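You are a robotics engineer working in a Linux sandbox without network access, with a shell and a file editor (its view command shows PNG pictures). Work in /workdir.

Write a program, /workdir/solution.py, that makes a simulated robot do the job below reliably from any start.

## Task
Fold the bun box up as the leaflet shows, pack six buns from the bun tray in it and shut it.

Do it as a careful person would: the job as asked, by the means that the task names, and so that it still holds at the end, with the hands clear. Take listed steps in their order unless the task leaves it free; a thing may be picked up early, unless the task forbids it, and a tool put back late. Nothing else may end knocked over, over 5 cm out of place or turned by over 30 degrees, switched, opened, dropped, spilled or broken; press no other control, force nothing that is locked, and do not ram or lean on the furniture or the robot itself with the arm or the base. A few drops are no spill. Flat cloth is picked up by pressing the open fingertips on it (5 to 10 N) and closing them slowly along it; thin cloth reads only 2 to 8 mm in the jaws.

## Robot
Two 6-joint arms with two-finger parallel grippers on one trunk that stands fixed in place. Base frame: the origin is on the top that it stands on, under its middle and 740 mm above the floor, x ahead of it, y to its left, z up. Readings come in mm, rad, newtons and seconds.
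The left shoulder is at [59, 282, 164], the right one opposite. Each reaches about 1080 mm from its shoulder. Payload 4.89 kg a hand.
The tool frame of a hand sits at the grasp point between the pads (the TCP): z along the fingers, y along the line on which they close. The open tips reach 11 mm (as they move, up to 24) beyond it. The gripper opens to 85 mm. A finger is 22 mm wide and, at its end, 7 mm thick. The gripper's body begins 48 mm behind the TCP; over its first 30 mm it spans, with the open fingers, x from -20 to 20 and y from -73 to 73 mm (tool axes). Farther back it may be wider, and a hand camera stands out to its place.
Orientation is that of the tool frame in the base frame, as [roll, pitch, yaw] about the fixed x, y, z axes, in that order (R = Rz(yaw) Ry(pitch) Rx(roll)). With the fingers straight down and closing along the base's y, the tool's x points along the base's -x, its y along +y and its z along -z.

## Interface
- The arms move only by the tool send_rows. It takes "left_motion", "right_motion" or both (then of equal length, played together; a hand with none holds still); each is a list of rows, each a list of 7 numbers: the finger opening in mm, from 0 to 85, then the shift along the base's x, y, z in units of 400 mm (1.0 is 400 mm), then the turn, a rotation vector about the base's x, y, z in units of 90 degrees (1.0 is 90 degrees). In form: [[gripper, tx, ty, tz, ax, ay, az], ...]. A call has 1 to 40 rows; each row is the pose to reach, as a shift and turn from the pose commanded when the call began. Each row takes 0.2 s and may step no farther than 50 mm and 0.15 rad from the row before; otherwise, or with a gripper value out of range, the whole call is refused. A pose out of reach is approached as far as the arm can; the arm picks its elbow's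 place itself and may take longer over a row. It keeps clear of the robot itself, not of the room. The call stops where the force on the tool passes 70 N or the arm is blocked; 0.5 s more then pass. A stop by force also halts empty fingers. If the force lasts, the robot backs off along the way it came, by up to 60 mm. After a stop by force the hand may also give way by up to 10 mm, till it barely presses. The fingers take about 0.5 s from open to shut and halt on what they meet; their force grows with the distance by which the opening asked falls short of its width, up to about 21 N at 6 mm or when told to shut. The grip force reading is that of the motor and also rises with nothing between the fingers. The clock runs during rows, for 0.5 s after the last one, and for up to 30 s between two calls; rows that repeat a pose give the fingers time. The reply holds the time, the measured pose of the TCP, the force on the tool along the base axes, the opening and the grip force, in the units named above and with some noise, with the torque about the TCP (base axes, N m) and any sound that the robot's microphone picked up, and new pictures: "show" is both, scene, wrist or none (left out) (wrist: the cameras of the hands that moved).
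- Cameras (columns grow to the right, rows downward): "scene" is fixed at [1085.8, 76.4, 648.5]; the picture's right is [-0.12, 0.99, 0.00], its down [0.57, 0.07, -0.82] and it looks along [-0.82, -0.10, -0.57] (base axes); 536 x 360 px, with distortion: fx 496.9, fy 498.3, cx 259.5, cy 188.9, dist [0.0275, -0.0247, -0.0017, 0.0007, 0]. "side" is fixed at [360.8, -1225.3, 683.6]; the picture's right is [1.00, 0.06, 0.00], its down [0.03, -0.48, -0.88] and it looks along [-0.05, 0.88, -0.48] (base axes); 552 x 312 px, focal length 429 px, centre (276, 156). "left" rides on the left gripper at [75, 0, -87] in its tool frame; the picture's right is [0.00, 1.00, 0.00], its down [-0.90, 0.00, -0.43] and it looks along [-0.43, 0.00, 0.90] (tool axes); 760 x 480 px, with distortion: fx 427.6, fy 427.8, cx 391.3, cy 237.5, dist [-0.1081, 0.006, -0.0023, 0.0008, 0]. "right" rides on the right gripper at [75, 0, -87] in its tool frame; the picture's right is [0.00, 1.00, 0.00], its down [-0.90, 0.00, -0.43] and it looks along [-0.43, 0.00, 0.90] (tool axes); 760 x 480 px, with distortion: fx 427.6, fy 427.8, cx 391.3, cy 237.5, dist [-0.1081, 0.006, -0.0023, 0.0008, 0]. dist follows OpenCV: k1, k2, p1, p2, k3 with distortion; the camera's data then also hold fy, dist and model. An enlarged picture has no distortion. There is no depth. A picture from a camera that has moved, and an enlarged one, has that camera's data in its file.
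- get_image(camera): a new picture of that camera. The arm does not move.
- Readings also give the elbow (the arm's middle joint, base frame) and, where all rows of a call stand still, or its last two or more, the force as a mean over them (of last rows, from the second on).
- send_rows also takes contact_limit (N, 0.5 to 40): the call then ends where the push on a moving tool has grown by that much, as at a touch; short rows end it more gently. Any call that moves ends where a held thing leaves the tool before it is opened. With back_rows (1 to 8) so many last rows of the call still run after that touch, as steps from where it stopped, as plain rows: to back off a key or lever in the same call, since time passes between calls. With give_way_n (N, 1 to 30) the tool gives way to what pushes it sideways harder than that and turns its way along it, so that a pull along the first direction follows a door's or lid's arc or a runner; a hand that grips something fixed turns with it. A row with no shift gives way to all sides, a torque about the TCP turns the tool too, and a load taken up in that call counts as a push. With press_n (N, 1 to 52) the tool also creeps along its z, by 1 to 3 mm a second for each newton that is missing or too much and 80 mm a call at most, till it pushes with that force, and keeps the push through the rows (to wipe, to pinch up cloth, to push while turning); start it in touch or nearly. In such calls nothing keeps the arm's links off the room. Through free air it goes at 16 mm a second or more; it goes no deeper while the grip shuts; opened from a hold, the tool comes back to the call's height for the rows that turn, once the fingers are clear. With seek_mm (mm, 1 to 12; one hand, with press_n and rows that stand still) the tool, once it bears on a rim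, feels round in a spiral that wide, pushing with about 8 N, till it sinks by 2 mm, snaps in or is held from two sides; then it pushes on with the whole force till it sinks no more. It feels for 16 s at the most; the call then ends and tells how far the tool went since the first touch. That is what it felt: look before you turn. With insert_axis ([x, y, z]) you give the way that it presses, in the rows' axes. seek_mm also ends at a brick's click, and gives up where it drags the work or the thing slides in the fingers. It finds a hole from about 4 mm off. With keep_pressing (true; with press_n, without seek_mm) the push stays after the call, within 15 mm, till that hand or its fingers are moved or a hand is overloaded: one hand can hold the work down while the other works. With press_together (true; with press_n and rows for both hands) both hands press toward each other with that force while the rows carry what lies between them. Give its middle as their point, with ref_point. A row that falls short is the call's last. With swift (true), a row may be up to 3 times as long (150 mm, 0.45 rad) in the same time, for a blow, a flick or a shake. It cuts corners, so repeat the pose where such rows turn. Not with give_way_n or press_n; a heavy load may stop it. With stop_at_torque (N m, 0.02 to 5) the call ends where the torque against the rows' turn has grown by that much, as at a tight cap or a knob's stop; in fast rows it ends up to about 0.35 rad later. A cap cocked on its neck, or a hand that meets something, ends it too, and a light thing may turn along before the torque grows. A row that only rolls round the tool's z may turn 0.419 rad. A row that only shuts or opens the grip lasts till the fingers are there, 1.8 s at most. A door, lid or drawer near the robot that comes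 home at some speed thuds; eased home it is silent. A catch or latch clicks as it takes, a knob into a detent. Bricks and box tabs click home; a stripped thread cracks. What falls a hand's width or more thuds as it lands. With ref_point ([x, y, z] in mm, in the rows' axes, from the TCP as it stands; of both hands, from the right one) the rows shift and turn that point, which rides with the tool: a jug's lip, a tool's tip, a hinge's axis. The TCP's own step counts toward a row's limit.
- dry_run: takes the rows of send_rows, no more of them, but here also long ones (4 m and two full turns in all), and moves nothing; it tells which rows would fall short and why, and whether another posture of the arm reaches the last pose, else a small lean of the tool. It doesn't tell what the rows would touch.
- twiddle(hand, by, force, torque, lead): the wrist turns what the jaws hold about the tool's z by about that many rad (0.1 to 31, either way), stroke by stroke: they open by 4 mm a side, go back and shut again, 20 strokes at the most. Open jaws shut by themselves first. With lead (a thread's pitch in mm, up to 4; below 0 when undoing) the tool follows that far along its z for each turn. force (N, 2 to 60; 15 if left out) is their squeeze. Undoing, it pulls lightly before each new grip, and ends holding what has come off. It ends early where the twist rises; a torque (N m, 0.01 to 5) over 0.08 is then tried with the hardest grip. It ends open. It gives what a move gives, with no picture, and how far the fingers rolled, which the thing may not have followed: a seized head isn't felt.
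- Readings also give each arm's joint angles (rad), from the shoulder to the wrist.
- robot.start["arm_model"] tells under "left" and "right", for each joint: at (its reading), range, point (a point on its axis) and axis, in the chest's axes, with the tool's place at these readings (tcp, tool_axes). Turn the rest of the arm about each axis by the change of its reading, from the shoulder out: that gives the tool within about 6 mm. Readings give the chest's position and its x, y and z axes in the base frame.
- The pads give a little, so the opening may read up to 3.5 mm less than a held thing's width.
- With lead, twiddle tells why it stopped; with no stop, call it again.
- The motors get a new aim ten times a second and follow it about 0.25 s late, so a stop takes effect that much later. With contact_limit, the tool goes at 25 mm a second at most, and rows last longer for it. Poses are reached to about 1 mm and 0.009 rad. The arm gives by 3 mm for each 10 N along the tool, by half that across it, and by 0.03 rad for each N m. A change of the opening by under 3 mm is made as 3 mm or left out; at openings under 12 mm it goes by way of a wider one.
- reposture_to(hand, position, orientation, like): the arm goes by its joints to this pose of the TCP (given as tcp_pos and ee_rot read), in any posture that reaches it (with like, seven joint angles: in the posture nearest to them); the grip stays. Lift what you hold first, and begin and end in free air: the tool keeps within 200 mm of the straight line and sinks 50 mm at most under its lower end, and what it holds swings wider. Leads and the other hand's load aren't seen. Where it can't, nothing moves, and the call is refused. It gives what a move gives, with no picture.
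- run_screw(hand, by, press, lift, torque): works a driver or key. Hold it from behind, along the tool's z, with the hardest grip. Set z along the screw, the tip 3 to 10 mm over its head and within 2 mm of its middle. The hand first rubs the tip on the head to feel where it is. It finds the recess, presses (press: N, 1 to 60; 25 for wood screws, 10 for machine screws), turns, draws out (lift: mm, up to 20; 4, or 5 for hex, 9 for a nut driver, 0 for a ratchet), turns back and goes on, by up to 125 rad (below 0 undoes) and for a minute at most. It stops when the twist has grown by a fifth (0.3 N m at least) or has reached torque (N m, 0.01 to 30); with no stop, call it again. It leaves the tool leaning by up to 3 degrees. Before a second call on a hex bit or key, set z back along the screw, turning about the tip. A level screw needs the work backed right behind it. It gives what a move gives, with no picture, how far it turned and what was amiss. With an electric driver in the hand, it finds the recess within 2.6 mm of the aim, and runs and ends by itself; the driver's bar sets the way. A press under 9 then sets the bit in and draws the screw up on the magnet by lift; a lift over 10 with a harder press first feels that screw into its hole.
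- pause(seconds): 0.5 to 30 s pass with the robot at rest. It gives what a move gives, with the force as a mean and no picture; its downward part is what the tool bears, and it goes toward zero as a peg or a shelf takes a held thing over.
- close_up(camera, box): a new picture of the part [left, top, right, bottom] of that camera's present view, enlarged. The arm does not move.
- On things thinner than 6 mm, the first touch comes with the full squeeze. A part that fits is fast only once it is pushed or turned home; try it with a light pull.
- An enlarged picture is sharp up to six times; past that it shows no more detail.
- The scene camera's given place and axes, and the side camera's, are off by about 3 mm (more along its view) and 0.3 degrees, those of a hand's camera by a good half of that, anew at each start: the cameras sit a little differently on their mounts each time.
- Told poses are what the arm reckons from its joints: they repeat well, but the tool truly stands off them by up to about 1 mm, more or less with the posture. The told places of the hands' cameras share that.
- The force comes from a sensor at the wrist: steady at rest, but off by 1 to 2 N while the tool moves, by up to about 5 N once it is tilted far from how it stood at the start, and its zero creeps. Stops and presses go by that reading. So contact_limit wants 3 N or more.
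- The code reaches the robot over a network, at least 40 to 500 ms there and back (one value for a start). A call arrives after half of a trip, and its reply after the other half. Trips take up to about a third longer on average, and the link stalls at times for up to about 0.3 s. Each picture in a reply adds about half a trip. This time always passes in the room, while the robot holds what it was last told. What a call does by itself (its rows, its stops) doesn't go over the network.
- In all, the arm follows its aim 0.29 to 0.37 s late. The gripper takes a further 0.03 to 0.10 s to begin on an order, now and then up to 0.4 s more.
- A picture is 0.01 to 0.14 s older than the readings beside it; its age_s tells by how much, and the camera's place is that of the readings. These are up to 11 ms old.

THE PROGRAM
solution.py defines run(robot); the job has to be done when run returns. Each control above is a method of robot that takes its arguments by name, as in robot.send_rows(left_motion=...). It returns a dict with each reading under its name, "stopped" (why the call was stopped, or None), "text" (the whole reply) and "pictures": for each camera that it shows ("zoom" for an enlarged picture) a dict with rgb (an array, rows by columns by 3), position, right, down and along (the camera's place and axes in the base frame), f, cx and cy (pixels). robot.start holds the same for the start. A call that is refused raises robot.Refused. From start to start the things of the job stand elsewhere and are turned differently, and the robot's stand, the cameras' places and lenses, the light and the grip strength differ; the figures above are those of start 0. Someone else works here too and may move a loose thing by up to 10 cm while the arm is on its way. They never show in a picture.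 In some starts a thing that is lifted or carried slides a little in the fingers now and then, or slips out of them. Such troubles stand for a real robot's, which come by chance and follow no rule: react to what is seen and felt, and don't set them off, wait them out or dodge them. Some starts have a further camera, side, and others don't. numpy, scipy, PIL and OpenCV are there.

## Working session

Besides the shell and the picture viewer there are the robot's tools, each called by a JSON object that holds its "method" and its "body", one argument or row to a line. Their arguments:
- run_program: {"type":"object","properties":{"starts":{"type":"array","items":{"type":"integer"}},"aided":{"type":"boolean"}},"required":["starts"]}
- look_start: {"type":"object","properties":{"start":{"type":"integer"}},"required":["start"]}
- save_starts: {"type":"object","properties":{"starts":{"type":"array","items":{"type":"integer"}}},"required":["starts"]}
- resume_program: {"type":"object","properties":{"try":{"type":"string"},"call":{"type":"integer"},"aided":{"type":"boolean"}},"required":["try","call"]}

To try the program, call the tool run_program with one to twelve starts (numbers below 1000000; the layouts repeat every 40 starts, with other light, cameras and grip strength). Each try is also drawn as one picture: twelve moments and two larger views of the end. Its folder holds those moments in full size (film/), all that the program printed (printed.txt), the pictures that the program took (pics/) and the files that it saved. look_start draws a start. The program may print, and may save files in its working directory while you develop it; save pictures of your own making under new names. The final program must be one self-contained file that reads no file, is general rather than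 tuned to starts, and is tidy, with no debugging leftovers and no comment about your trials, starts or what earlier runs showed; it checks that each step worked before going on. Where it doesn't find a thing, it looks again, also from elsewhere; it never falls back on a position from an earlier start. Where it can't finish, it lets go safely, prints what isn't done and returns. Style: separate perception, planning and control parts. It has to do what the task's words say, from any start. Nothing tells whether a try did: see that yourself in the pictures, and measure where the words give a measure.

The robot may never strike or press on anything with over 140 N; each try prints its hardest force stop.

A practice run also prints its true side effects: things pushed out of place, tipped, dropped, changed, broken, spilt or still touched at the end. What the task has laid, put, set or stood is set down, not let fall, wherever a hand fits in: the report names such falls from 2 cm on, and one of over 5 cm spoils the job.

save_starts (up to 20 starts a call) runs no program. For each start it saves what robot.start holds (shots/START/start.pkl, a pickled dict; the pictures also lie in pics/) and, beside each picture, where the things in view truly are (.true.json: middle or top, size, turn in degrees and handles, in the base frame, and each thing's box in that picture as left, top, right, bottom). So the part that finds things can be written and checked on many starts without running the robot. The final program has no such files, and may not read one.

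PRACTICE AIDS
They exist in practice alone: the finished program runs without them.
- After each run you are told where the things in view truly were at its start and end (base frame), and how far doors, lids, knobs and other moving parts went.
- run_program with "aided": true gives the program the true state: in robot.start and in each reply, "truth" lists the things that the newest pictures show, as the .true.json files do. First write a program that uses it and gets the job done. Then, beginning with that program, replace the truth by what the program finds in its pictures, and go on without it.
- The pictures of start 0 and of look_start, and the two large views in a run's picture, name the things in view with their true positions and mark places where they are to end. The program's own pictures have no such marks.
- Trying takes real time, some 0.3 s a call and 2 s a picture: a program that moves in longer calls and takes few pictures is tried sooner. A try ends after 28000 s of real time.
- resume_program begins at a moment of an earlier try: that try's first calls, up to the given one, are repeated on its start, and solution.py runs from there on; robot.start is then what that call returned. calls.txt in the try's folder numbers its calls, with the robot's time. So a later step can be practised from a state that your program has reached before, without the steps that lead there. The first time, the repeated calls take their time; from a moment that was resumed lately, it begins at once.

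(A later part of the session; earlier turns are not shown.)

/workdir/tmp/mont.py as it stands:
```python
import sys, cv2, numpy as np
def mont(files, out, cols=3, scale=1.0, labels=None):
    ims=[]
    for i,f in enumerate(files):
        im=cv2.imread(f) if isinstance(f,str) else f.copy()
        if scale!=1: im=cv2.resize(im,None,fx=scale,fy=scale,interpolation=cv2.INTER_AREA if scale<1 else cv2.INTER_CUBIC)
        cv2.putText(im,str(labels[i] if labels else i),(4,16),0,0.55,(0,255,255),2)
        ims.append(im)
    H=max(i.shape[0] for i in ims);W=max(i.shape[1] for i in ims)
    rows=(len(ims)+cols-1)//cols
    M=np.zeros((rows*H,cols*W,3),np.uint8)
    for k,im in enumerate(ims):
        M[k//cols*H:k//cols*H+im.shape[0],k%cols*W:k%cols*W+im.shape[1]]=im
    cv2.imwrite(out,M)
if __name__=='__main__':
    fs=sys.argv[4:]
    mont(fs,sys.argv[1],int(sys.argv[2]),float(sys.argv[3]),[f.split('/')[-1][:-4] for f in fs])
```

View /workdir/tmp/m.png

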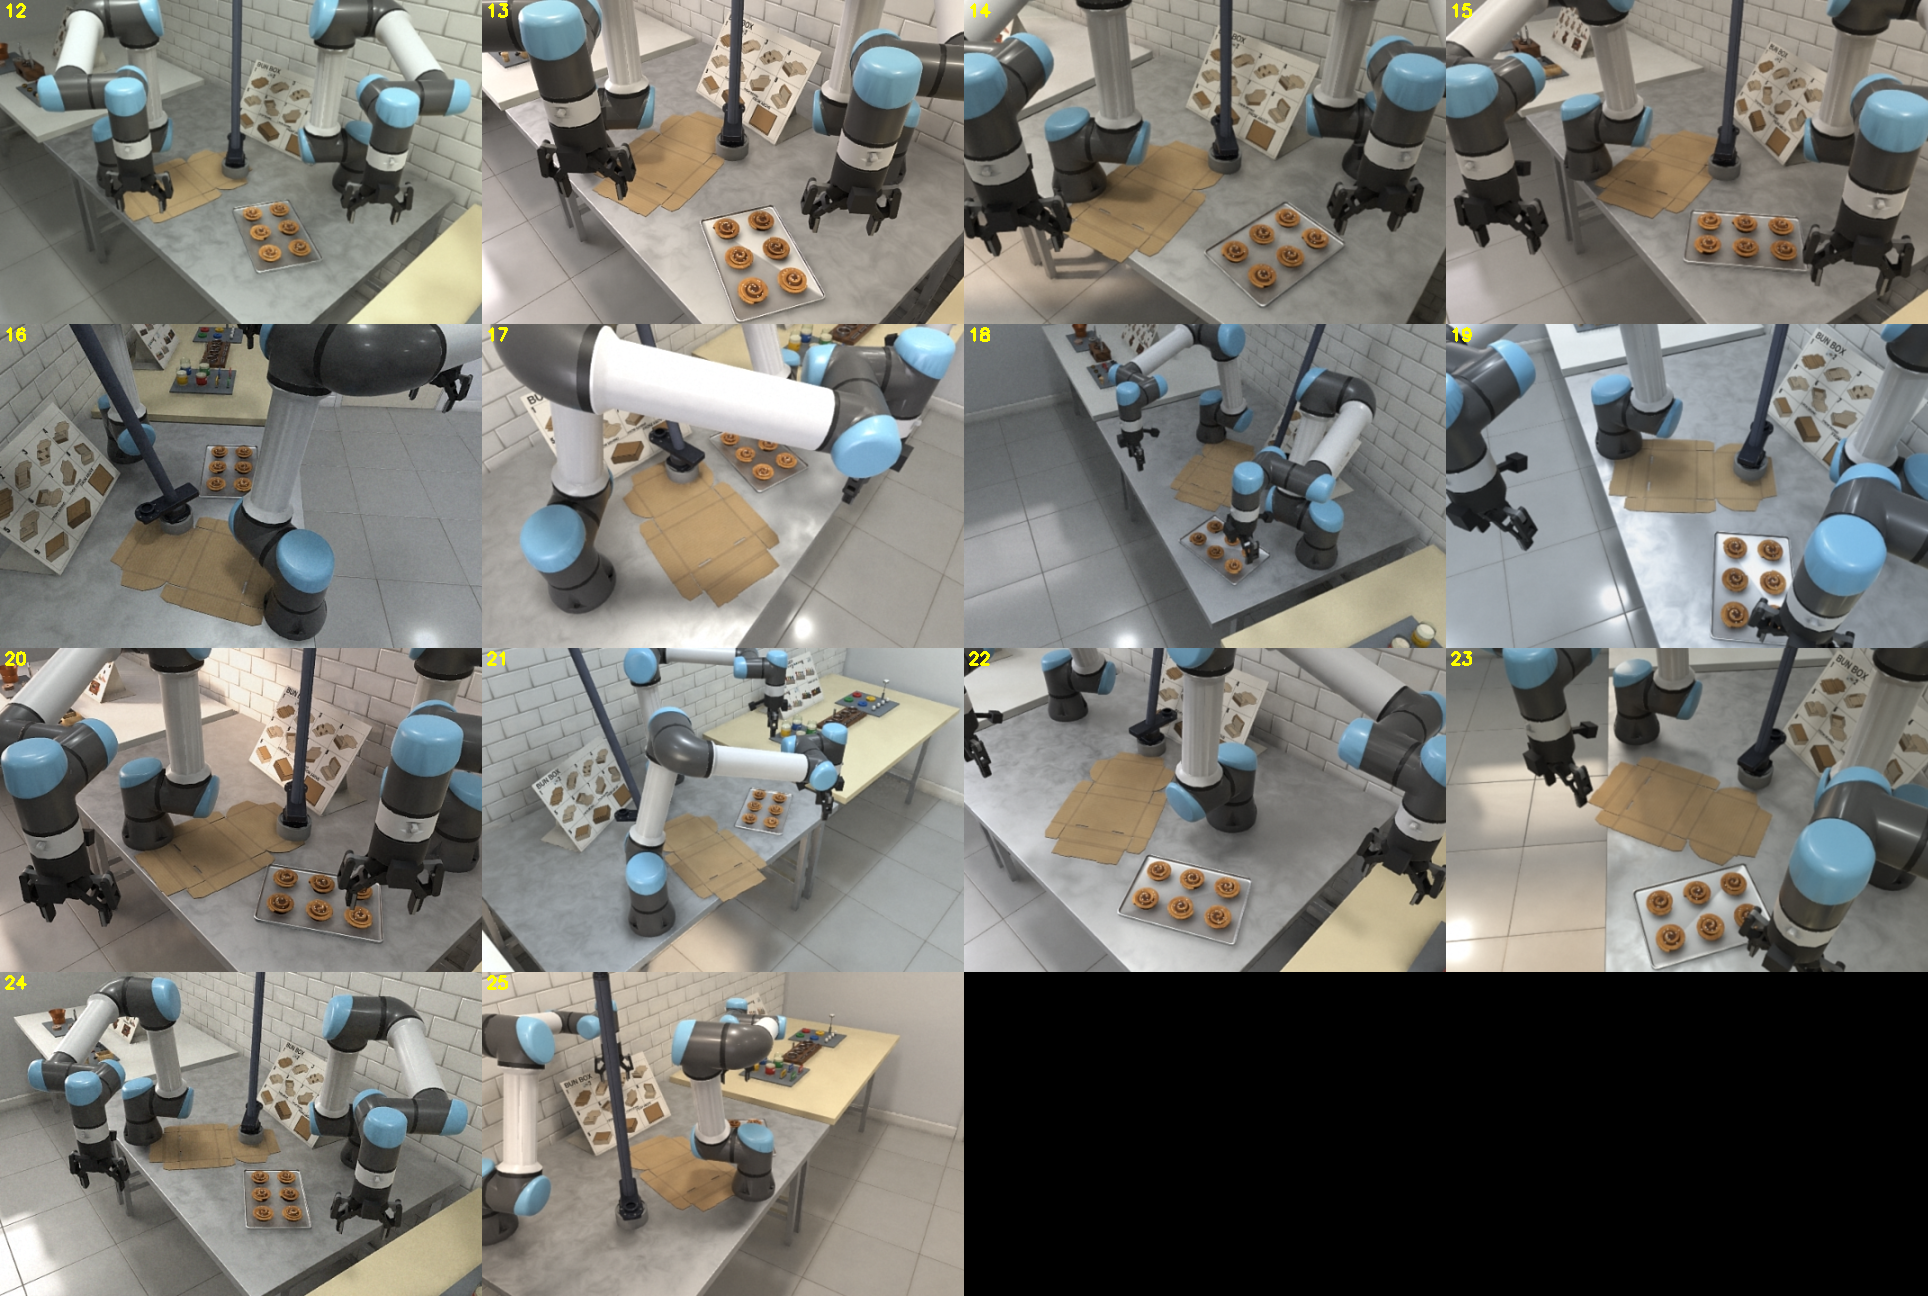

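View /workdir/tmp/m2.png

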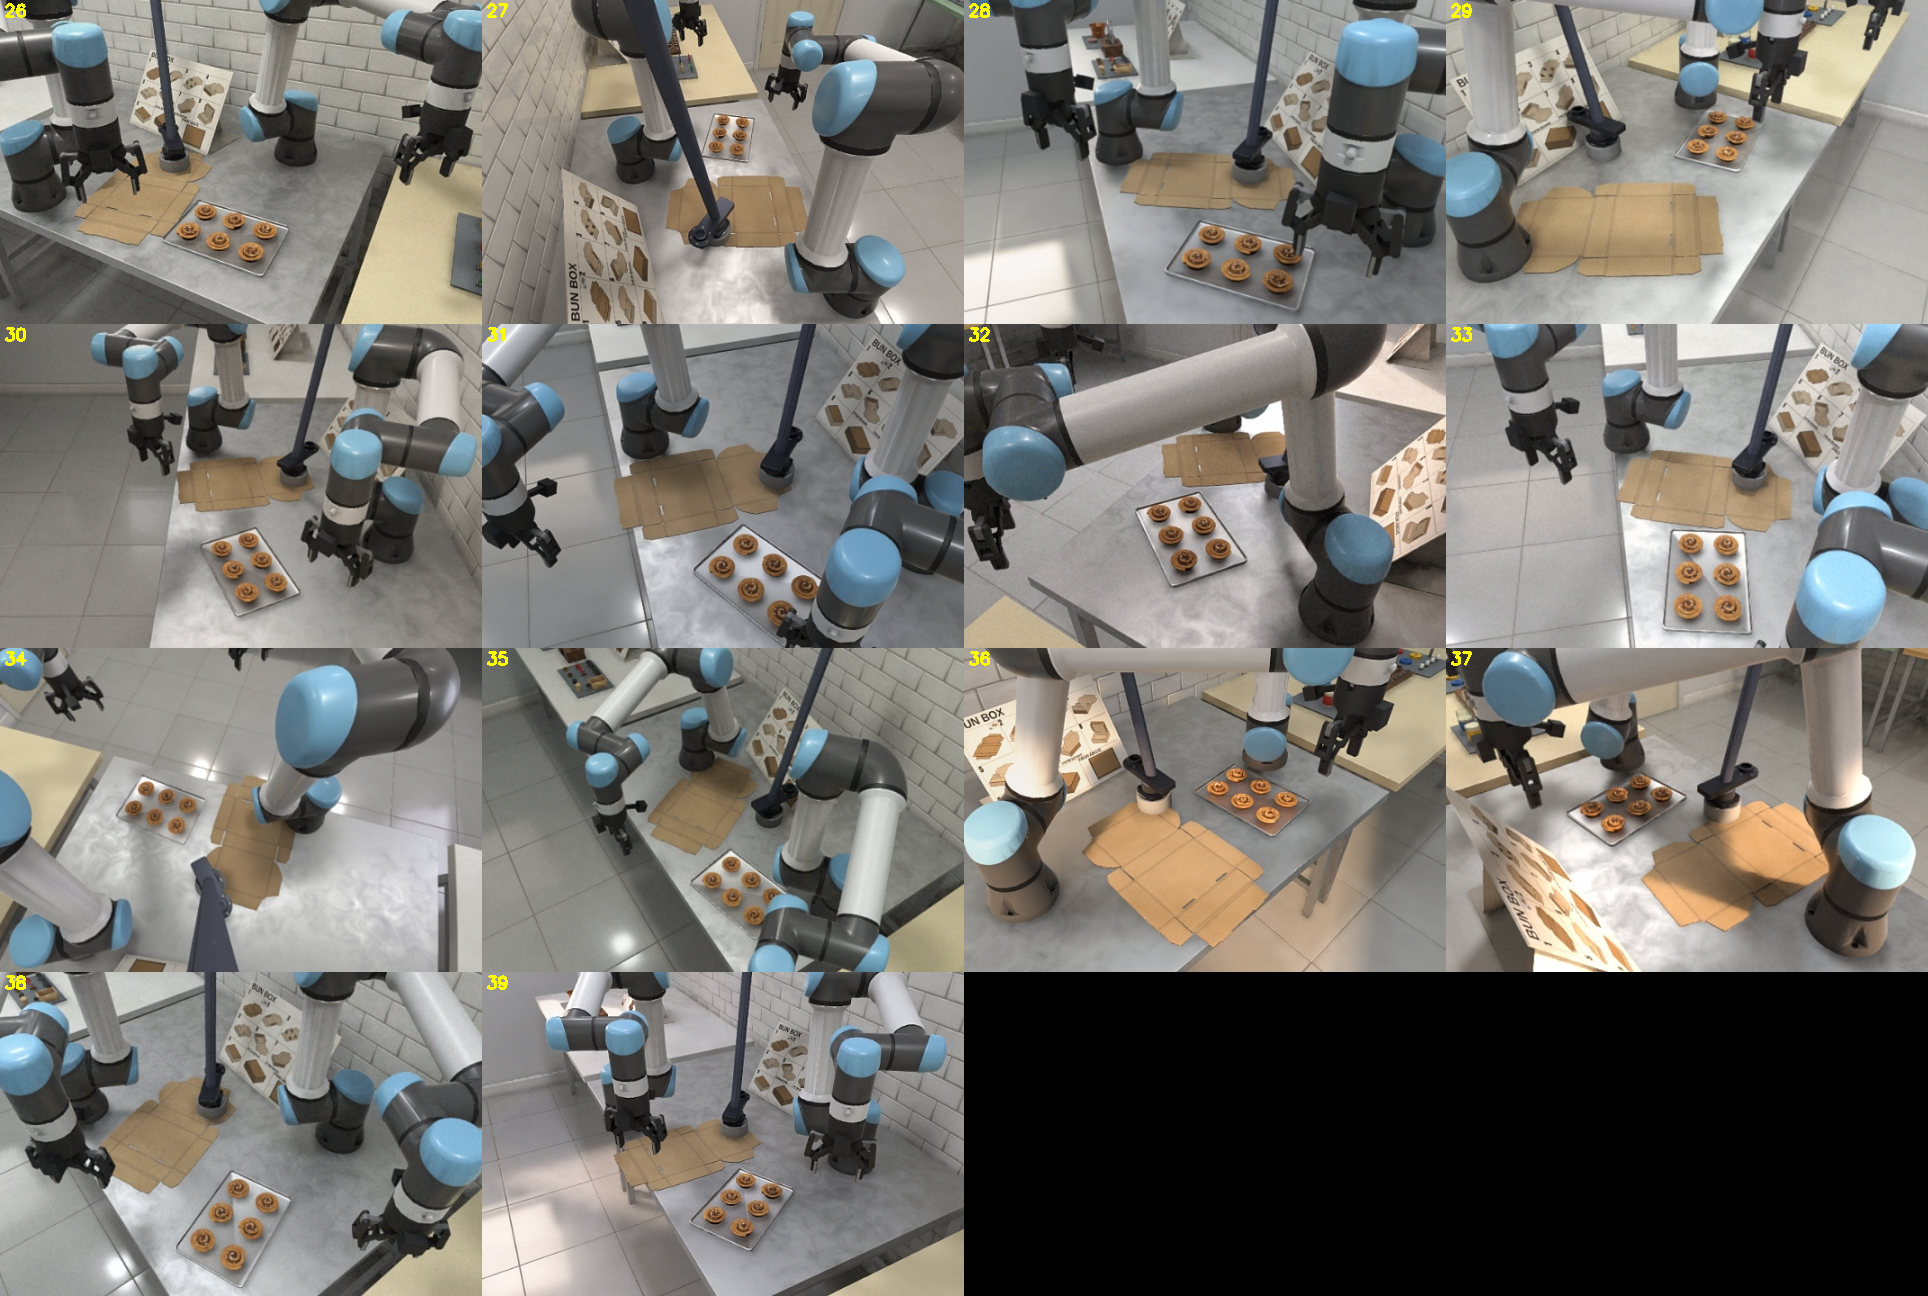

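{"method": "run_program", "body": {
  "starts": [0],
  "aided": true
}}

```text
start 0: the program ran to its end; ended at 3 s after 5 calls; force stops 0; side effects: none; picture: runs/003_start0/film.png
truly, at the start (base frame, mm): bun box middle [188.0, -233.0, 2.0], turned 13.0 degrees; bun middle [361.0, 187.0, 18.0], turned -74.0 degrees; bun box inside top [188.0, -231.0, 3.0], turned 13.0 degrees; bun middle [502.0, 44.0, 18.0], turned 85.0 degrees; bun middle [416.0, 16.0, 18.0], turned 18.0 degrees; bun middle [474.0, 130.0, 18.0], turned -141.0 degrees; bun middle [446.0, 215.0, 18.0], turned -7.0 degrees; bun middle [388.0, 102.0, 18.0], turned 152.0 degrees; bun tray middle [431.0, 116.0, 6.0], turned 18.0 degrees; bun box right front ear middle [332.0, -303.0, 2.0], turned to -0.0 degrees (shut 90.0, open 0.0); bun box right side middle [310.0, -205.0, 2.0], turned to 0.0 degrees (shut 90.0, open 0.0); bun box right back ear middle [288.0, -109.0, 2.0], turned to 0.0 degrees (shut 90.0, open 0.0)
truly, at the end (base frame, mm): bun box middle [188.0, -233.0, 2.0], turned 13.0 degrees; bun middle [361.0, 187.0, 18.0], turned -74.0 degrees; bun box inside top [188.0, -231.0, 3.0], turned 13.0 degrees; bun middle [502.0, 44.0, 18.0], turned 85.0 degrees; bun middle [416.0, 16.0, 18.0], turned 18.0 degrees; bun middle [474.0, 130.0, 18.0], turned -141.0 degrees; bun middle [446.0, 215.0, 18.0], turned -7.0 degrees; bun middle [388.0, 102.0, 18.0], turned 152.0 degrees; bun tray middle [431.0, 116.0, 6.0], turned 18.0 degrees; bun box right front ear middle [332.0, -303.0, 2.0], turned to -0.0 degrees (shut 90.0, open 0.0); bun box right side middle [310.0, -205.0, 2.0], turned to 0.0 degrees (shut 90.0, open 0.0); bun box right back ear middle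 [288.0, -109.0, 2.0], turned to 0.0 degrees (shut 90.0, open 0.0)
truly, parts that move: bun box right front ear turns from 90 (shut) to 0 (open) degrees: -0 at the start, -0 to -0 on the way, -0 at the end; bun box right side turns from 90 (shut) to 0 (open) degrees: 0 at the start, 0 to 0 on the way, 0 at the end; bun box right back ear turns from 90 (shut) to 0 (open) degrees: 0 at the start, 0 to 0 on the way, 0 at the end
['Refused', '__class__', '__delattr__', '__dict__', '__dir__', '__doc__', '__eq__', '__firstlineno__', '__format__', '__ge__', '__getattr__', '__getattribute__', '__getstate__', '__gt__', '__hash__', '__init__', '__init_subclass__', '__le__', '__lt__', '__module__', '__ne__', '__new__', '__reduce__', '__reduce_ex__', '__repr__', '__setattr__', '__sizeof__', '__static_attributes__', '__str__', '__subclasshook__', '__weakref__', '_answer', '_n', 'start']
2.12 times; it has an f, cx and cy of its own
```

```bash
cd /workdir; ls -R runs/003_start0; cat runs/003_start0/calls.txt; python3 tmp/mont.py tmp/m.png 3 1 runs/003_start0/pics/*zoom*.png
```

```text
runs/003_start0:
calls.txt
film
film.png
pics
printed.txt
solution.py

runs/003_start0/film:
00_0s.png
01_0s.png
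02_0s.png
03_0s.png
04_0s.png
05_0s.png
06_3s.png
07_3s.png
08_3s.png
09_3s.png
10_3s.png
11_3s.png

runs/003_start0/pics:
000_left.json
000_left.png
000_right.json
000_right.png
000_scene.json
000_scene.png
000_side.json
000_side.png
001_zoom.json
001_zoom.png
002_zoom.json
002_zoom.png
003_zoom.json
003_zoom.png
004_zoom.json
004_zoom.png
005_zoom.json
005_zoom.png
1 0.2 s close_up
2 0.8 s close_up
3 1.3 s close_up
4 1.8 s close_up
5 2.3 s close_up
```

View /workdir/tmp/m.png

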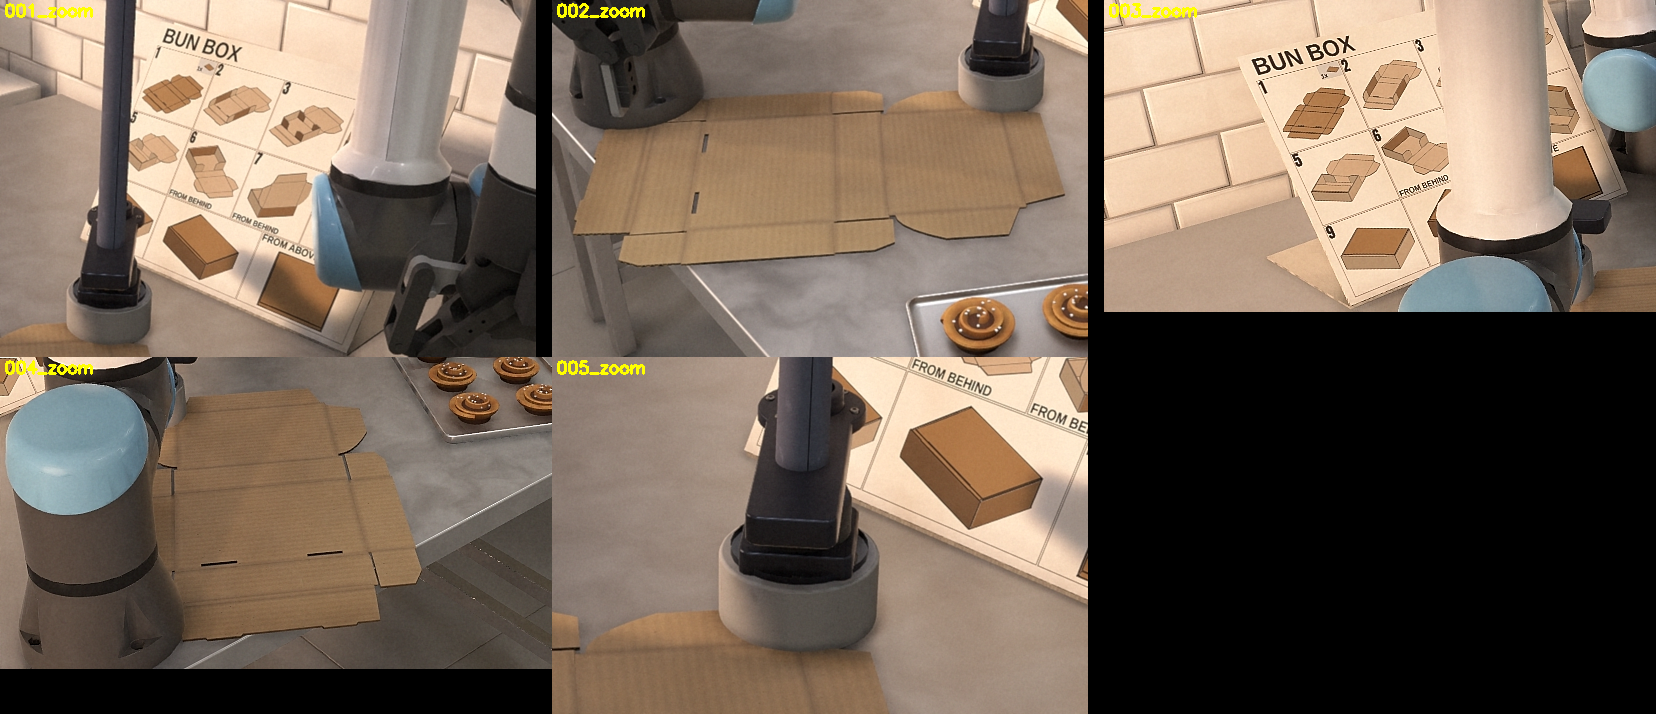

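```bash
cd /workdir; python3 -c "
import sys; sys.path.insert(0,'tmp')
from mont import mont
mont([f'shots/{i}/pics/000_side.png' for i in range(0,20)],'tmp/m.png',4,0.85,list(range(0,20)))
"
cat > solution.py <<'E'
import numpy as np
def run(robot):
    for y in (65,105,145,185,215):
      for x in (0,50,100):
        r=robot.close_up(camera='scene', box=[x,y,x+89,y+60])
E
```

```text
(no output)
```

View /workdir/tmp/m.png

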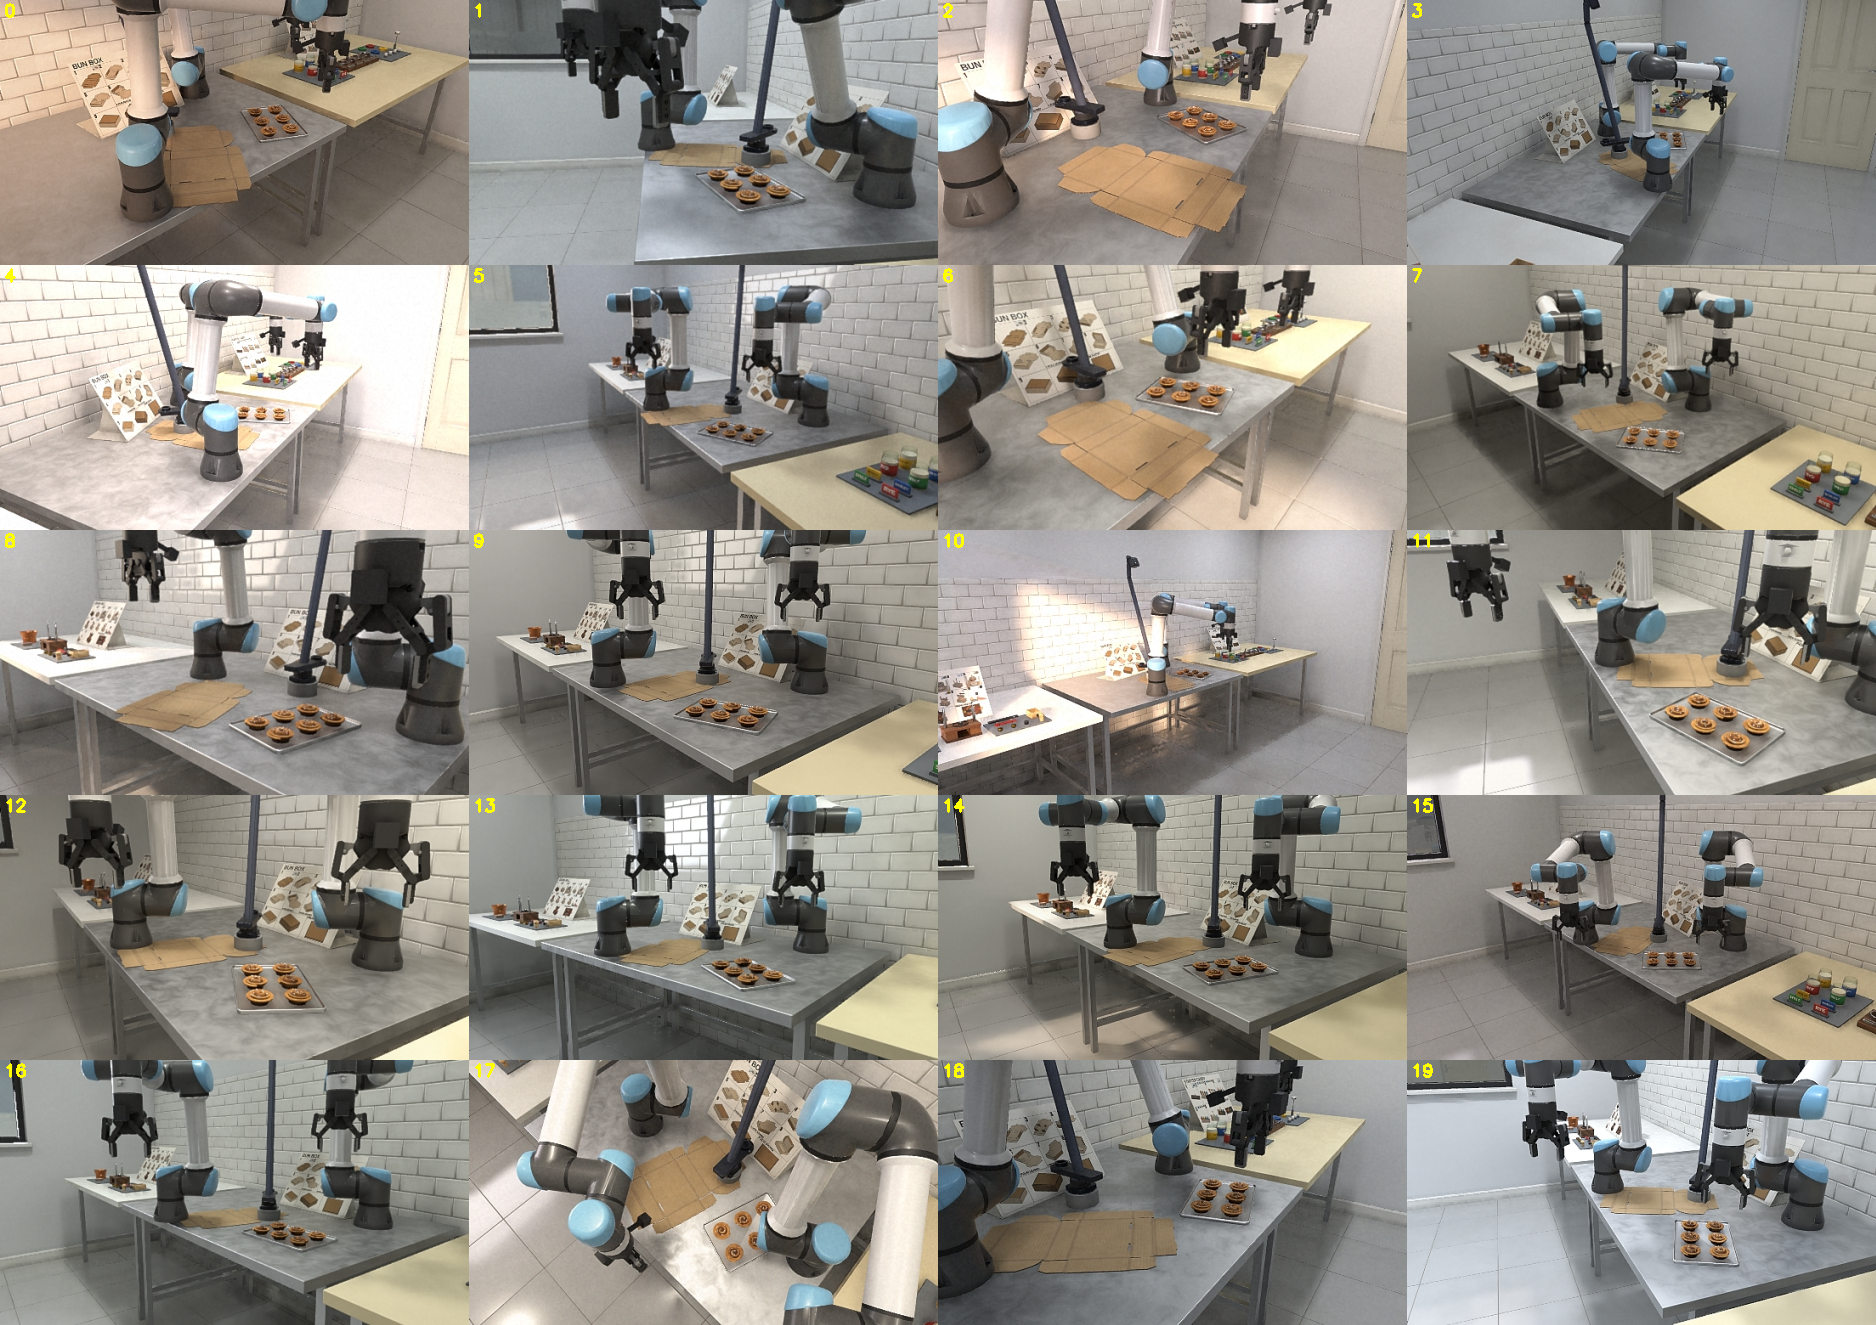

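{"method": "run_program", "body": {
  "starts": [16]
}}

```text
start 16: the program ran to its end; ended at 2 s after 15 calls; force stops 0; side effects: none; picture: runs/004_start16/film.png
truly, at the start (base frame, mm): bun box middle [18.0, -211.0, 2.0], turned 33.0 degrees; bun middle [253.0, -13.0, 18.0], turned 46.0 degrees; bun box inside top [17.0, -210.0, 3.0], turned 33.0 degrees; bun middle [374.0, 121.0, 18.0], turned 138.0 degrees; bun middle [307.0, 181.0, 18.0], turned -155.0 degrees; bun middle [314.0, 54.0, 18.0], turned -88.0 degrees; bun middle [186.0, 48.0, 18.0], turned 113.0 degrees; bun middle [247.0, 114.0, 18.0], turned -21.0 degrees; bun tray middle [280.0, 84.0, 6.0], turned 138.0 degrees
truly, at the end (base frame, mm): bun box middle [18.0, -211.0, 2.0], turned 33.0 degrees; bun middle [253.0, -13.0, 18.0], turned 46.0 degrees; bun box inside top [17.0, -210.0, 3.0], turned 33.0 degrees; bun middle [374.0, 121.0, 18.0], turned 138.0 degrees; bun middle [307.0, 181.0, 18.0], turned -155.0 degrees; bun middle [314.0, 54.0, 18.0], turned -88.0 degrees; bun middle [186.0, 48.0, 18.0], turned 113.0 degrees; bun middle [247.0, 114.0, 18.0], turned -21.0 degrees; bun tray middle [280.0, 84.0, 6.0], turned 138.0 degrees
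```

```bash
cd /workdir; d=$(ls -d runs/* | tail -1); python3 tmp/mont.py tmp/m.png 3 1 $d/pics/*zoom*.png
```

```text
(no output)
```

View /workdir/tmp/m.png

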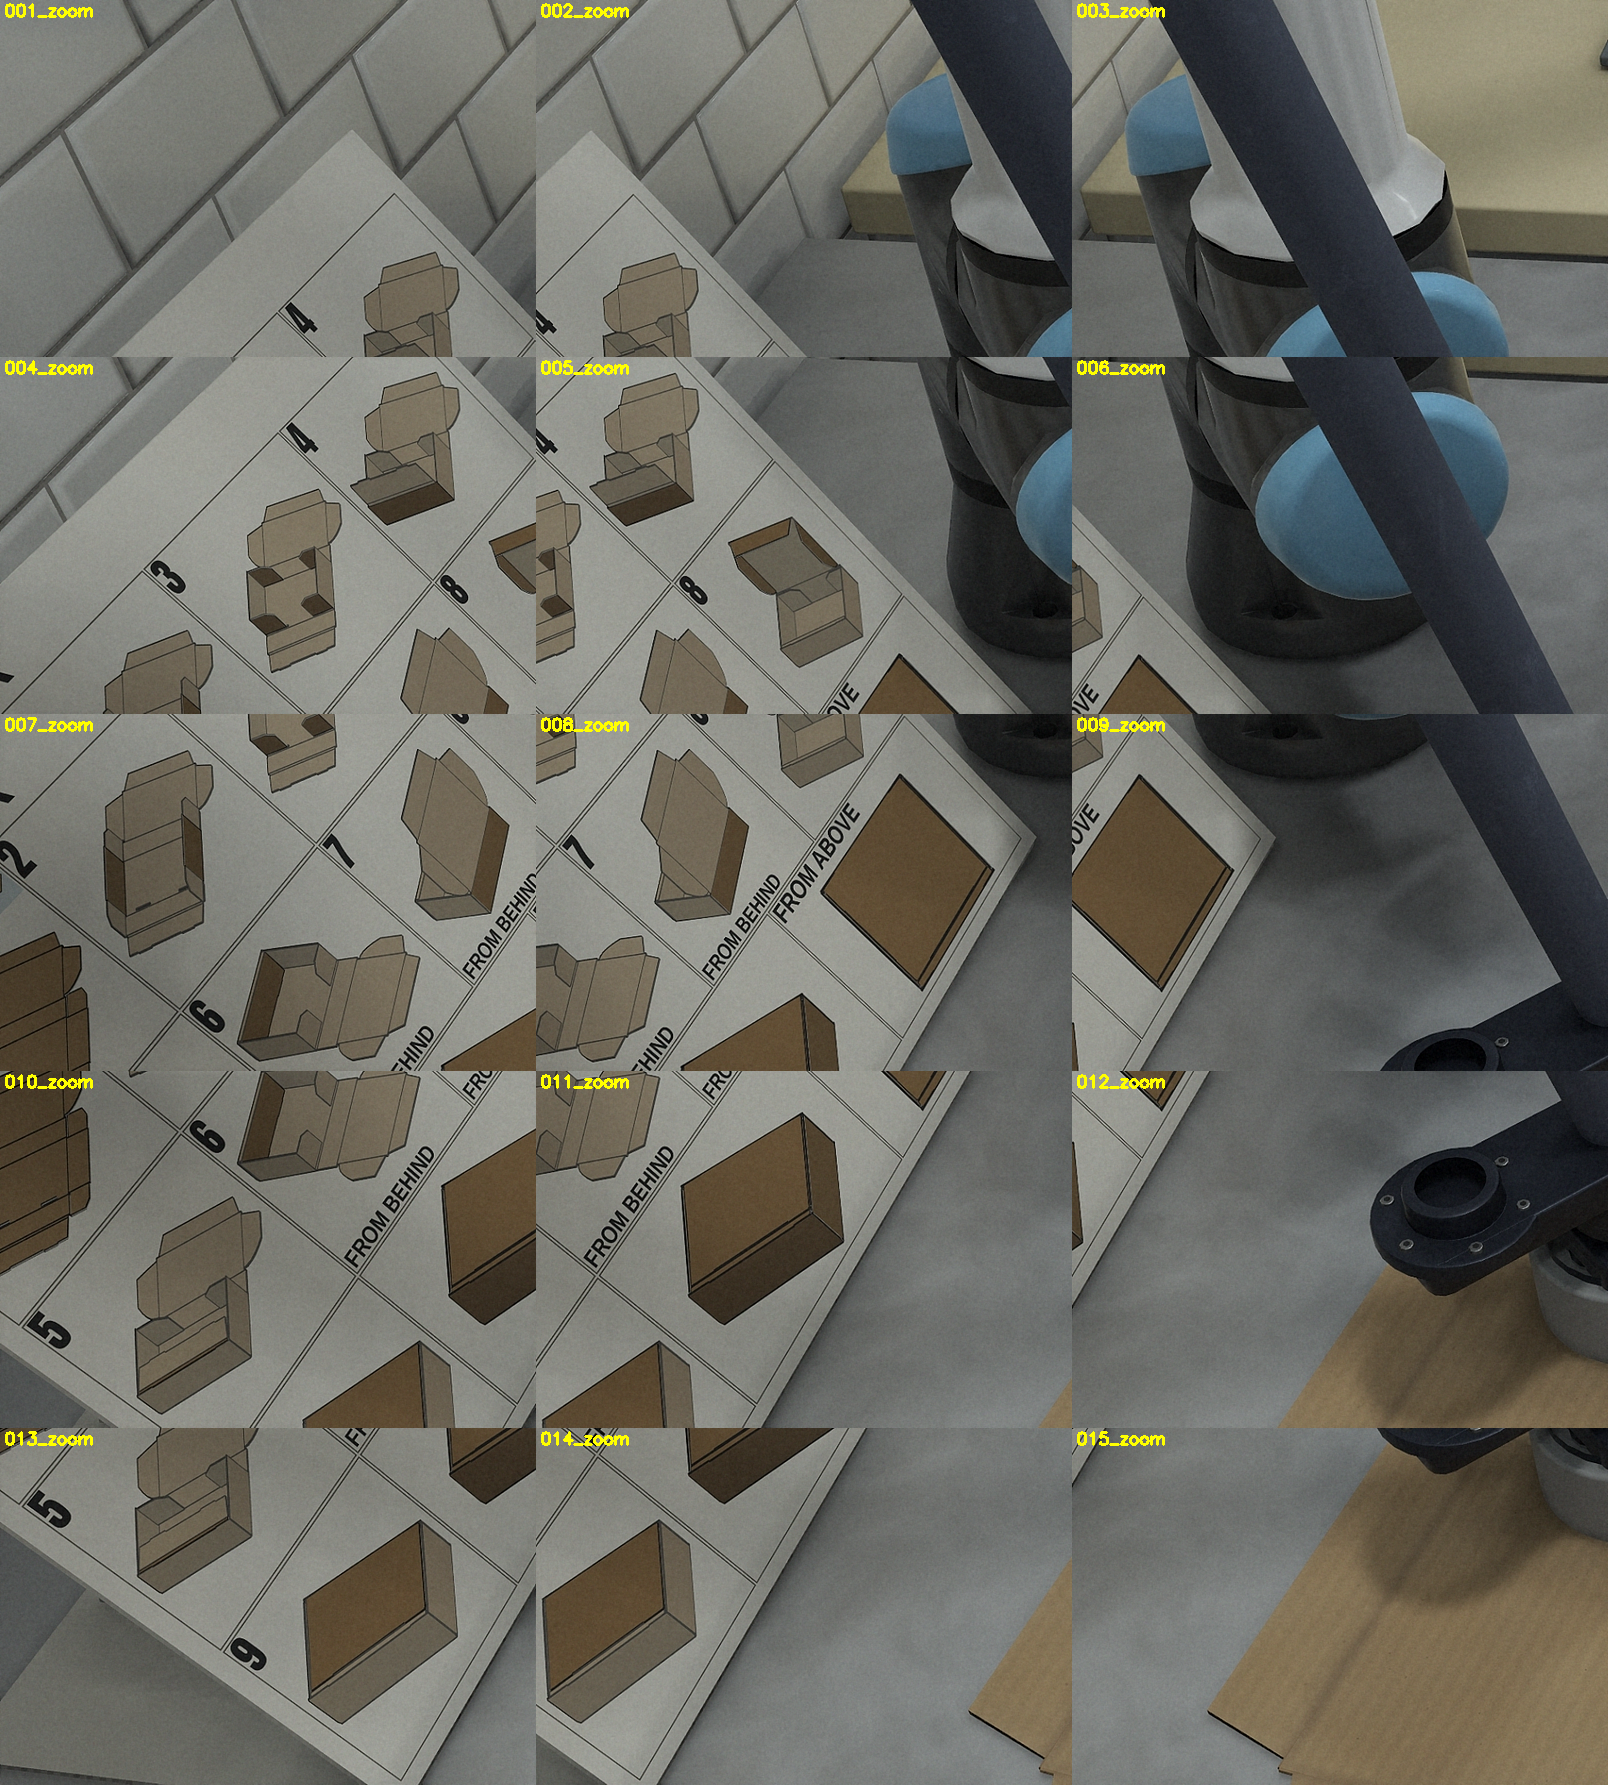

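```bash
cd /workdir; pip list 2>/dev/null; which gcc g++ cc; mkdir -p dev; cat > dev/lib.py <<'E'
import time
import numpy as np
import cv2
from scipy.spatial.transform import Rotation as Rot

def unit(v):
    v=np.asarray(v,float); return v/np.linalg.norm(v)
def rotv(axis,deg):
    return Rot.from_rotvec(unit(axis)*np.radians(deg)).as_matrix()
def tool(z,y):
    z=unit(z); y=np.asarray(y,float); y=unit(y-z*(y@z)); return np.column_stack([np.cross(y,z),y,z])
DOWN=np.array([0,0,-1.]); UP=-DOWN

class Bot:
    def __init__(s,robot):
        s.r=robot; s.last=robot.start; s.grip={}; s.cmd={}
        for h in('left','right'):
            s.grip[h]=min(85,max(0,s.last[h+'_finger_gap'])); s.cmd[h]=s.pose(h)
    def pose(s,h):
        return np.array(s.last[h+'_tcp_pos'],float),Rot.from_euler('xyz',s.last[h+'_ee_rot']).as_matrix()
    def force(s,h): return np.array(s.last[h+'_force'])
    def sync(s,h): s.cmd[h]=s.pose(h)
    def interp(s,h,way,step,turn):
        p0,R0=s.cmd[h]; g0=s.grip[h]; out=[]
        for w in way:
            p,R,g=(list(w)+[None])[:3]
            p=p0 if p is None else np.asarray(p,float); R=R0 if R is None else R; g=g0 if g is None else g
            rv=Rot.from_matrix(R@R0.T).as_rotvec()
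            n=max(1,int(np.ceil(max(np.linalg.norm(p-p0)/step,np.linalg.norm(rv)/turn)-1e-6)))
            for i in range(1,n+1):
                out.append((p0+(p-p0)*i/n,Rot.from_rotvec(rv*i/n).as_matrix()@R0,g))
            p0,R0,g0=p,R,g
        return out
    def rows(s,h,pts):
        p0,R0=s.cmd[h]
        return [[float(g)]+list(map(float,(p-p0)/400))+list(map(float,Rot.from_matrix(R@R0.T).as_rotvec()/(np.pi/2))) for p,R,g in pts]
    def go(s,left=None,right=None,step=45,turn=0.14,tag='',**kw):
        paths={h:s.interp(h,w,step,turn) for h,w in(('left',left),('right',right)) if w}
        n=max(len(v) for v in paths.values())
        for v in paths.values(): v+= [v[-1]]*(n-len(v))
        i=0
        while i<n:
            m=min(40,n-i)
            for h,v in paths.items():
                for j in range(1,m):
                    if Rot.from_matrix(v[i+j][1]@s.cmd[h][1].T).magnitude()>2.6: m=j;break
            k=dict(kw)
            if i+m<n: k.pop('show',None)
            s.last=r=s.r.send_rows(**{h+'_motion':s.rows(h,v[i:i+m]) for h,v in paths.items()},**k)
            for h,v in paths.items():
                s.cmd[h]=v[i+m-1][:2]; s.grip[h]=v[i+m-1][2]
                if r['stopped'] or 'press_n' in kw or 'give_way_n' in kw: s.sync(h)
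            i+=m
            if r['stopped']: break
        for h in paths: s.say(h,tag,paths[h][-1])
        return r
    def mv(s,h,*way,**kw): return s.go(**{h:list(way)},**kw)
    def say(s,h,tag='',goal=None):
        r=s.last;p,R=s.pose(h)
        e='' if goal is None else f"err {np.round(p-goal[0],1)} {np.degrees(Rot.from_matrix(R@goal[1].T).magnitude()):.1f}deg"
        extra=[l for l in r['text'].split('\n') if not l.startswith(('left_','right_','chest','clock'))]
        print(f"[{r['clock']:.0f}] {tag} {h[0]} p{np.round(p,1)} {e} F{r[h+'_force']} gap {r[h+'_finger_gap']}/{r[h+'_finger_force']}",r['stopped'] or '',' | '.join(extra)[:300])
def truth(r,name):
    for t in r.get('truth',[]):
        if t['name']==name: return t
E
cat > dev/e1.py <<'E'
def run(robot):
    b=Bot(robot)
    t=truth(robot.start,'bun box'); print(robot.start['truth'])
    c=np.array(t['centre']);a=np.radians(t['yaw'])
    ex=np.array([np.cos(a),np.sin(a),0]);ey=np.cross(UP,ex)
    t0=time.time()
    R=tool(DOWN,[0,1,0])
    R=R@rotv([0,1,0],25.5)
    for d,hh in ((0,420),(-90,260),(40,260),(170,260)):
        cam=c+ey*d+UP*hh
        r=b.mv('right',(cam-R@[75,0,-87],R,85),show='wrist')
        print(time.time()-t0, r['pictures']['right']['along'])
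        print(r['text'])
        print(r['truth'])
E
cat > mk <<'E'
#!/bin/bash
cd /workdir; cat "$@" > solution.py; python3 -m py_compile solution.py
E
chmod +x mk; ./mk dev/lib.py dev/e1.py
```

```text
which: no gcc in (/usr/local/sbin:/usr/local/bin:/usr/sbin:/usr/bin:/sbin:/bin)
which: no g++ in (/usr/local/sbin:/usr/local/bin:/usr/sbin:/usr/bin:/sbin:/bin)
which: no cc in (/usr/local/sbin:/usr/local/bin:/usr/sbin:/usr/bin:/sbin:/bin)
```

{"method": "run_program", "body": {
  "starts": [8],
  "aided": true
}}

```text
start 8: the program ran to its end; ended at 8 s after 4 calls; force stops 0; side effects: none; picture: runs/005_start8/film.png
truly, at the start (base frame, mm): bun box middle [376.0, -179.0, 2.0], turned 110.0 degrees; bun middle [258.0, 122.0, 18.0], turned -146.0 degrees; bun box inside top [375.0, -179.0, 3.0], turned 110.0 degrees; bun middle [347.0, 106.0, 18.0], turned 80.0 degrees; bun middle [186.0, 227.0, 18.0], turned 55.0 degrees; bun middle [363.0, 195.0, 18.0], turned 147.0 degrees; bun middle [170.0, 139.0, 18.0], turned -12.0 degrees; bun middle [274.0, 211.0, 18.0], turned -79.0 degrees; bun box inner wall middle [523.0, -124.0, 2.0], turned to -0.0 degrees (shut 90.0, open 0.0); bun box wall top middle [497.0, -134.0, 2.0], turned to -0.0 degrees (shut 90.0, open 0.0); bun box front wall middle [470.0, -144.0, 2.0], turned to -0.0 degrees (shut 90.0, open 0.0); bun box right front ear middle [426.0, -27.0, 2.0], turned to -0.0 degrees (shut 90.0, open 0.0); bun box left front ear middle [513.0, -261.0, 2.0], turned to -0.0 degrees (shut 90.0, open 0.0); bun box right side middle [333.0, -62.0, 2.0], turned to 0.0 degrees (shut 90.0, open 0.0); bun box left side middle [420.0, -296.0, 2.0], turned to 0.0 degrees (shut 90.0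, open 0.0)
truly, at the end (base frame, mm): bun box middle [376.0, -179.0, 2.0], turned 110.0 degrees; bun middle [258.0, 122.0, 18.0], turned -146.0 degrees; bun box inside top [375.0, -179.0, 3.0], turned 110.0 degrees; bun middle [347.0, 106.0, 18.0], turned 80.0 degrees; bun middle [186.0, 227.0, 18.0], turned 55.0 degrees; bun middle [363.0, 195.0, 18.0], turned 147.0 degrees; bun middle [170.0, 139.0, 18.0], turned -12.0 degrees; bun middle [274.0, 211.0, 18.0], turned -79.0 degrees; bun box back wall middle [283.0, -214.0, 2.0], turned to -0.0 degrees (shut 90.0, open 0.0); bun box lid middle [194.0, -247.0, 2.0], turned to -0.0 degrees (shut 90.0, open 0.0); bun box left lid wing middle [231.0, -355.0, 2.0], turned to 0.0 degrees (shut 90.0, open 0.0); bun box left back ear middle [327.0, -330.0, 2.0], turned to 0.0 degrees (shut 90.0, open 0.0); bun box right lid wing middle [152.0, -141.0, 2.0], turned to 0.0 degrees (shut 90.0, open 0.0); bun box right back ear middle [240.0, -97.0, 2.0], turned to 0.0 degrees (shut 90.0, open 0.0); bun box lid flap middle [110.0, -278.0, 2.0], turned to 0.0 degrees (shut 90.0, open 0.0); bun box left side middle [420.0, -296.0, 2.0], turned to 0.0 degrees (shut 90.0, open 0.0)
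truly, parts that move: bun box inner wall turns from 90 (shut) to 0 (open) degrees: -0 at the start, -0 to -0 on the way, -0 at the end; bun box wall top turns from 90 (shut) to 0 (open) degrees: -0 at the start, -0 to -0 on the way, -0 at the end; bun box front wall turns from 90 (shut) to 0 (open) degrees: -0 at the start, -0 to -0 on the way, -0 at the end; bun box right front ear turns from 90 (shut) to 0 (open) degrees: -0 at the start, -0 to -0 on the way, -0 at the end; bun box left front ear turns from 90 (shut) to 0 (open) degrees: -0 at the start, -0 to -0 on the way, -0 at the end; bun box right side turns from 90 (shut) to 0 (open) degrees: 0 at the start, 0 to 0 on the way, 0 at the end; bun box left side turns from 90 (shut) to 0 (open) degrees: 0 at the start, 0 to 0 on the way, 0 at the end; bun box back wall turns from 90 (shut) to 0 (open) degrees: -0 at the start, -0 to -0 on the way, -0 at the end
_top_z': [0.0, 3.0]}, {'name': 'bun', 'centre': [258.0, 122.0, 18.0], 'size': [52.0, 52.0, 28.0], 'yaw': -146.0, 'tilt': 0, 'foot_top_z': [4.0, 33.0]}, {'name': 'bun box inside', 'top': [375.0, -179.0, 3.0], 'size': [171.0, 111.0], 'yaw': 110.0}, {'name': 'bun', 'centre': [347.0, 106.0, 18.0], 'size': [52.0, 52.0, 28.0], 'yaw': 80.0, 'tilt': 0, 'foot_top_z': [4.0, 33.0]}, {'name': 'bun', 'centre': [186.0, 227.0, 18.0], 'size': [52.0, 52.0, 28.0], 'yaw': 55.0, 'tilt': 0, 'foot_top_z': [4.0, 33.0]}, {'name': 'bun', 'centre': [363.0, 195.0, 18.0], 'size': [52.0, 52.0, 28.0], 'yaw': 147.0, 'tilt': 0, 'foot_top_z': [4.0, 33.0]}, {'name': 'bun', 'centre': [170.0, 139.0, 18.0], 'size': [52.0, 52.0, 28.0], 'yaw': -12.0, 'tilt': 0, 'foot_top_z': [4.0, 33.0]}, {'name': 'bun', 'centre': [274.0, 211.0, 18.0], 'size': [52.0, 52.0, 28.0], 'yaw': -79.0, 'tilt': 0, 'foot_top_z':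 [4.0, 33.0]}, {'name': 'bun box back wall', 'centre': [283.0, -214.0, 2.0], 'moves': 'turns', 'axis': [-0.35, 0.94, 0.0], 'pivot': [307.0, -205.0, 2.0], 'now': -0.0, 'shut_open': [90.0, 0.0]}, {'name': 'bun box lid', 'centre': [194.0, -247.0, 2.0], 'moves': 'turns', 'axis': [-0.35, 0.94, 0.0], 'pivot': [259.0, -223.0, 2.0], 'now': -0.0, 'shut_open': [90.0, 0.0]}, {'name': 'bun box left lid wing', 'centre': [231.0, -355.0, 2.0], 'handles': [[225.0, -373.0, 2.0]], 'moves': 'turns', 'axis': [-0.94, -0.35, 0.0], 'pivot': [227.0, -335.0, 2.0], 'now': 0.0, 'shut_open': [90.0, 0.0]}, {'name': 'bun box left back ear', 'centre': [327.0, -330.0, 2.0], 'handles': [[303.0, -328.0, 2.0]], 'moves': 'turns', 'axis': [-0.35, 0.94, 0.0], 'pivot': [354.0, -321.0, 2.0], 'now': 0.0, 'shut_open': [90.0, 0.0]}, {'name': 'bun box right lid wing', 'centre': [152.0, -141.0, 2.0], 'handles': [[135.0, -131.0, 2.0]], 'moves': 'turns', 'axis': [0.94, 0.35, 0.0], 'pivot': [161.0, -158.0, 2.0], 'now': 0.0, 'shut_open': [90.0, 0.0]}, {'name': 'bun box right back ear', 'centre': [240.0, -97.0, 2.0], 'handles': [[221.0, -109.0, 2.0]], 'moves': 'turns', 'axis': [-0.35, 0.94, 0.0], 'pivot': [266.0, -86.0, 2.0], 'now': 0.0, 'shut_open': [90.0, 0.0]}, {'name': 'bun box lid flap', 'centre': [110.0, -278.0, 2.0], 'handles': [[97.0, -283.0, 2.0]], 'moves': 'turns', 'axis': [-0.35, 0.94, 0.0], 'pivot': [130.0, -271.0, 2.0], 'now': 0.0, 'shut_open': [90.0, 0.0]}, {'name': 'bun box left side', 'centre': [420.0, -296.0, 2.0], 'moves': 'turns', 'axis': [-0.94, -0.35, 0.0], 'pivot': [411.0, -272.0, 2.0], 'now': 0.0, 'shut_open': [90.0, 0.0]}]
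```

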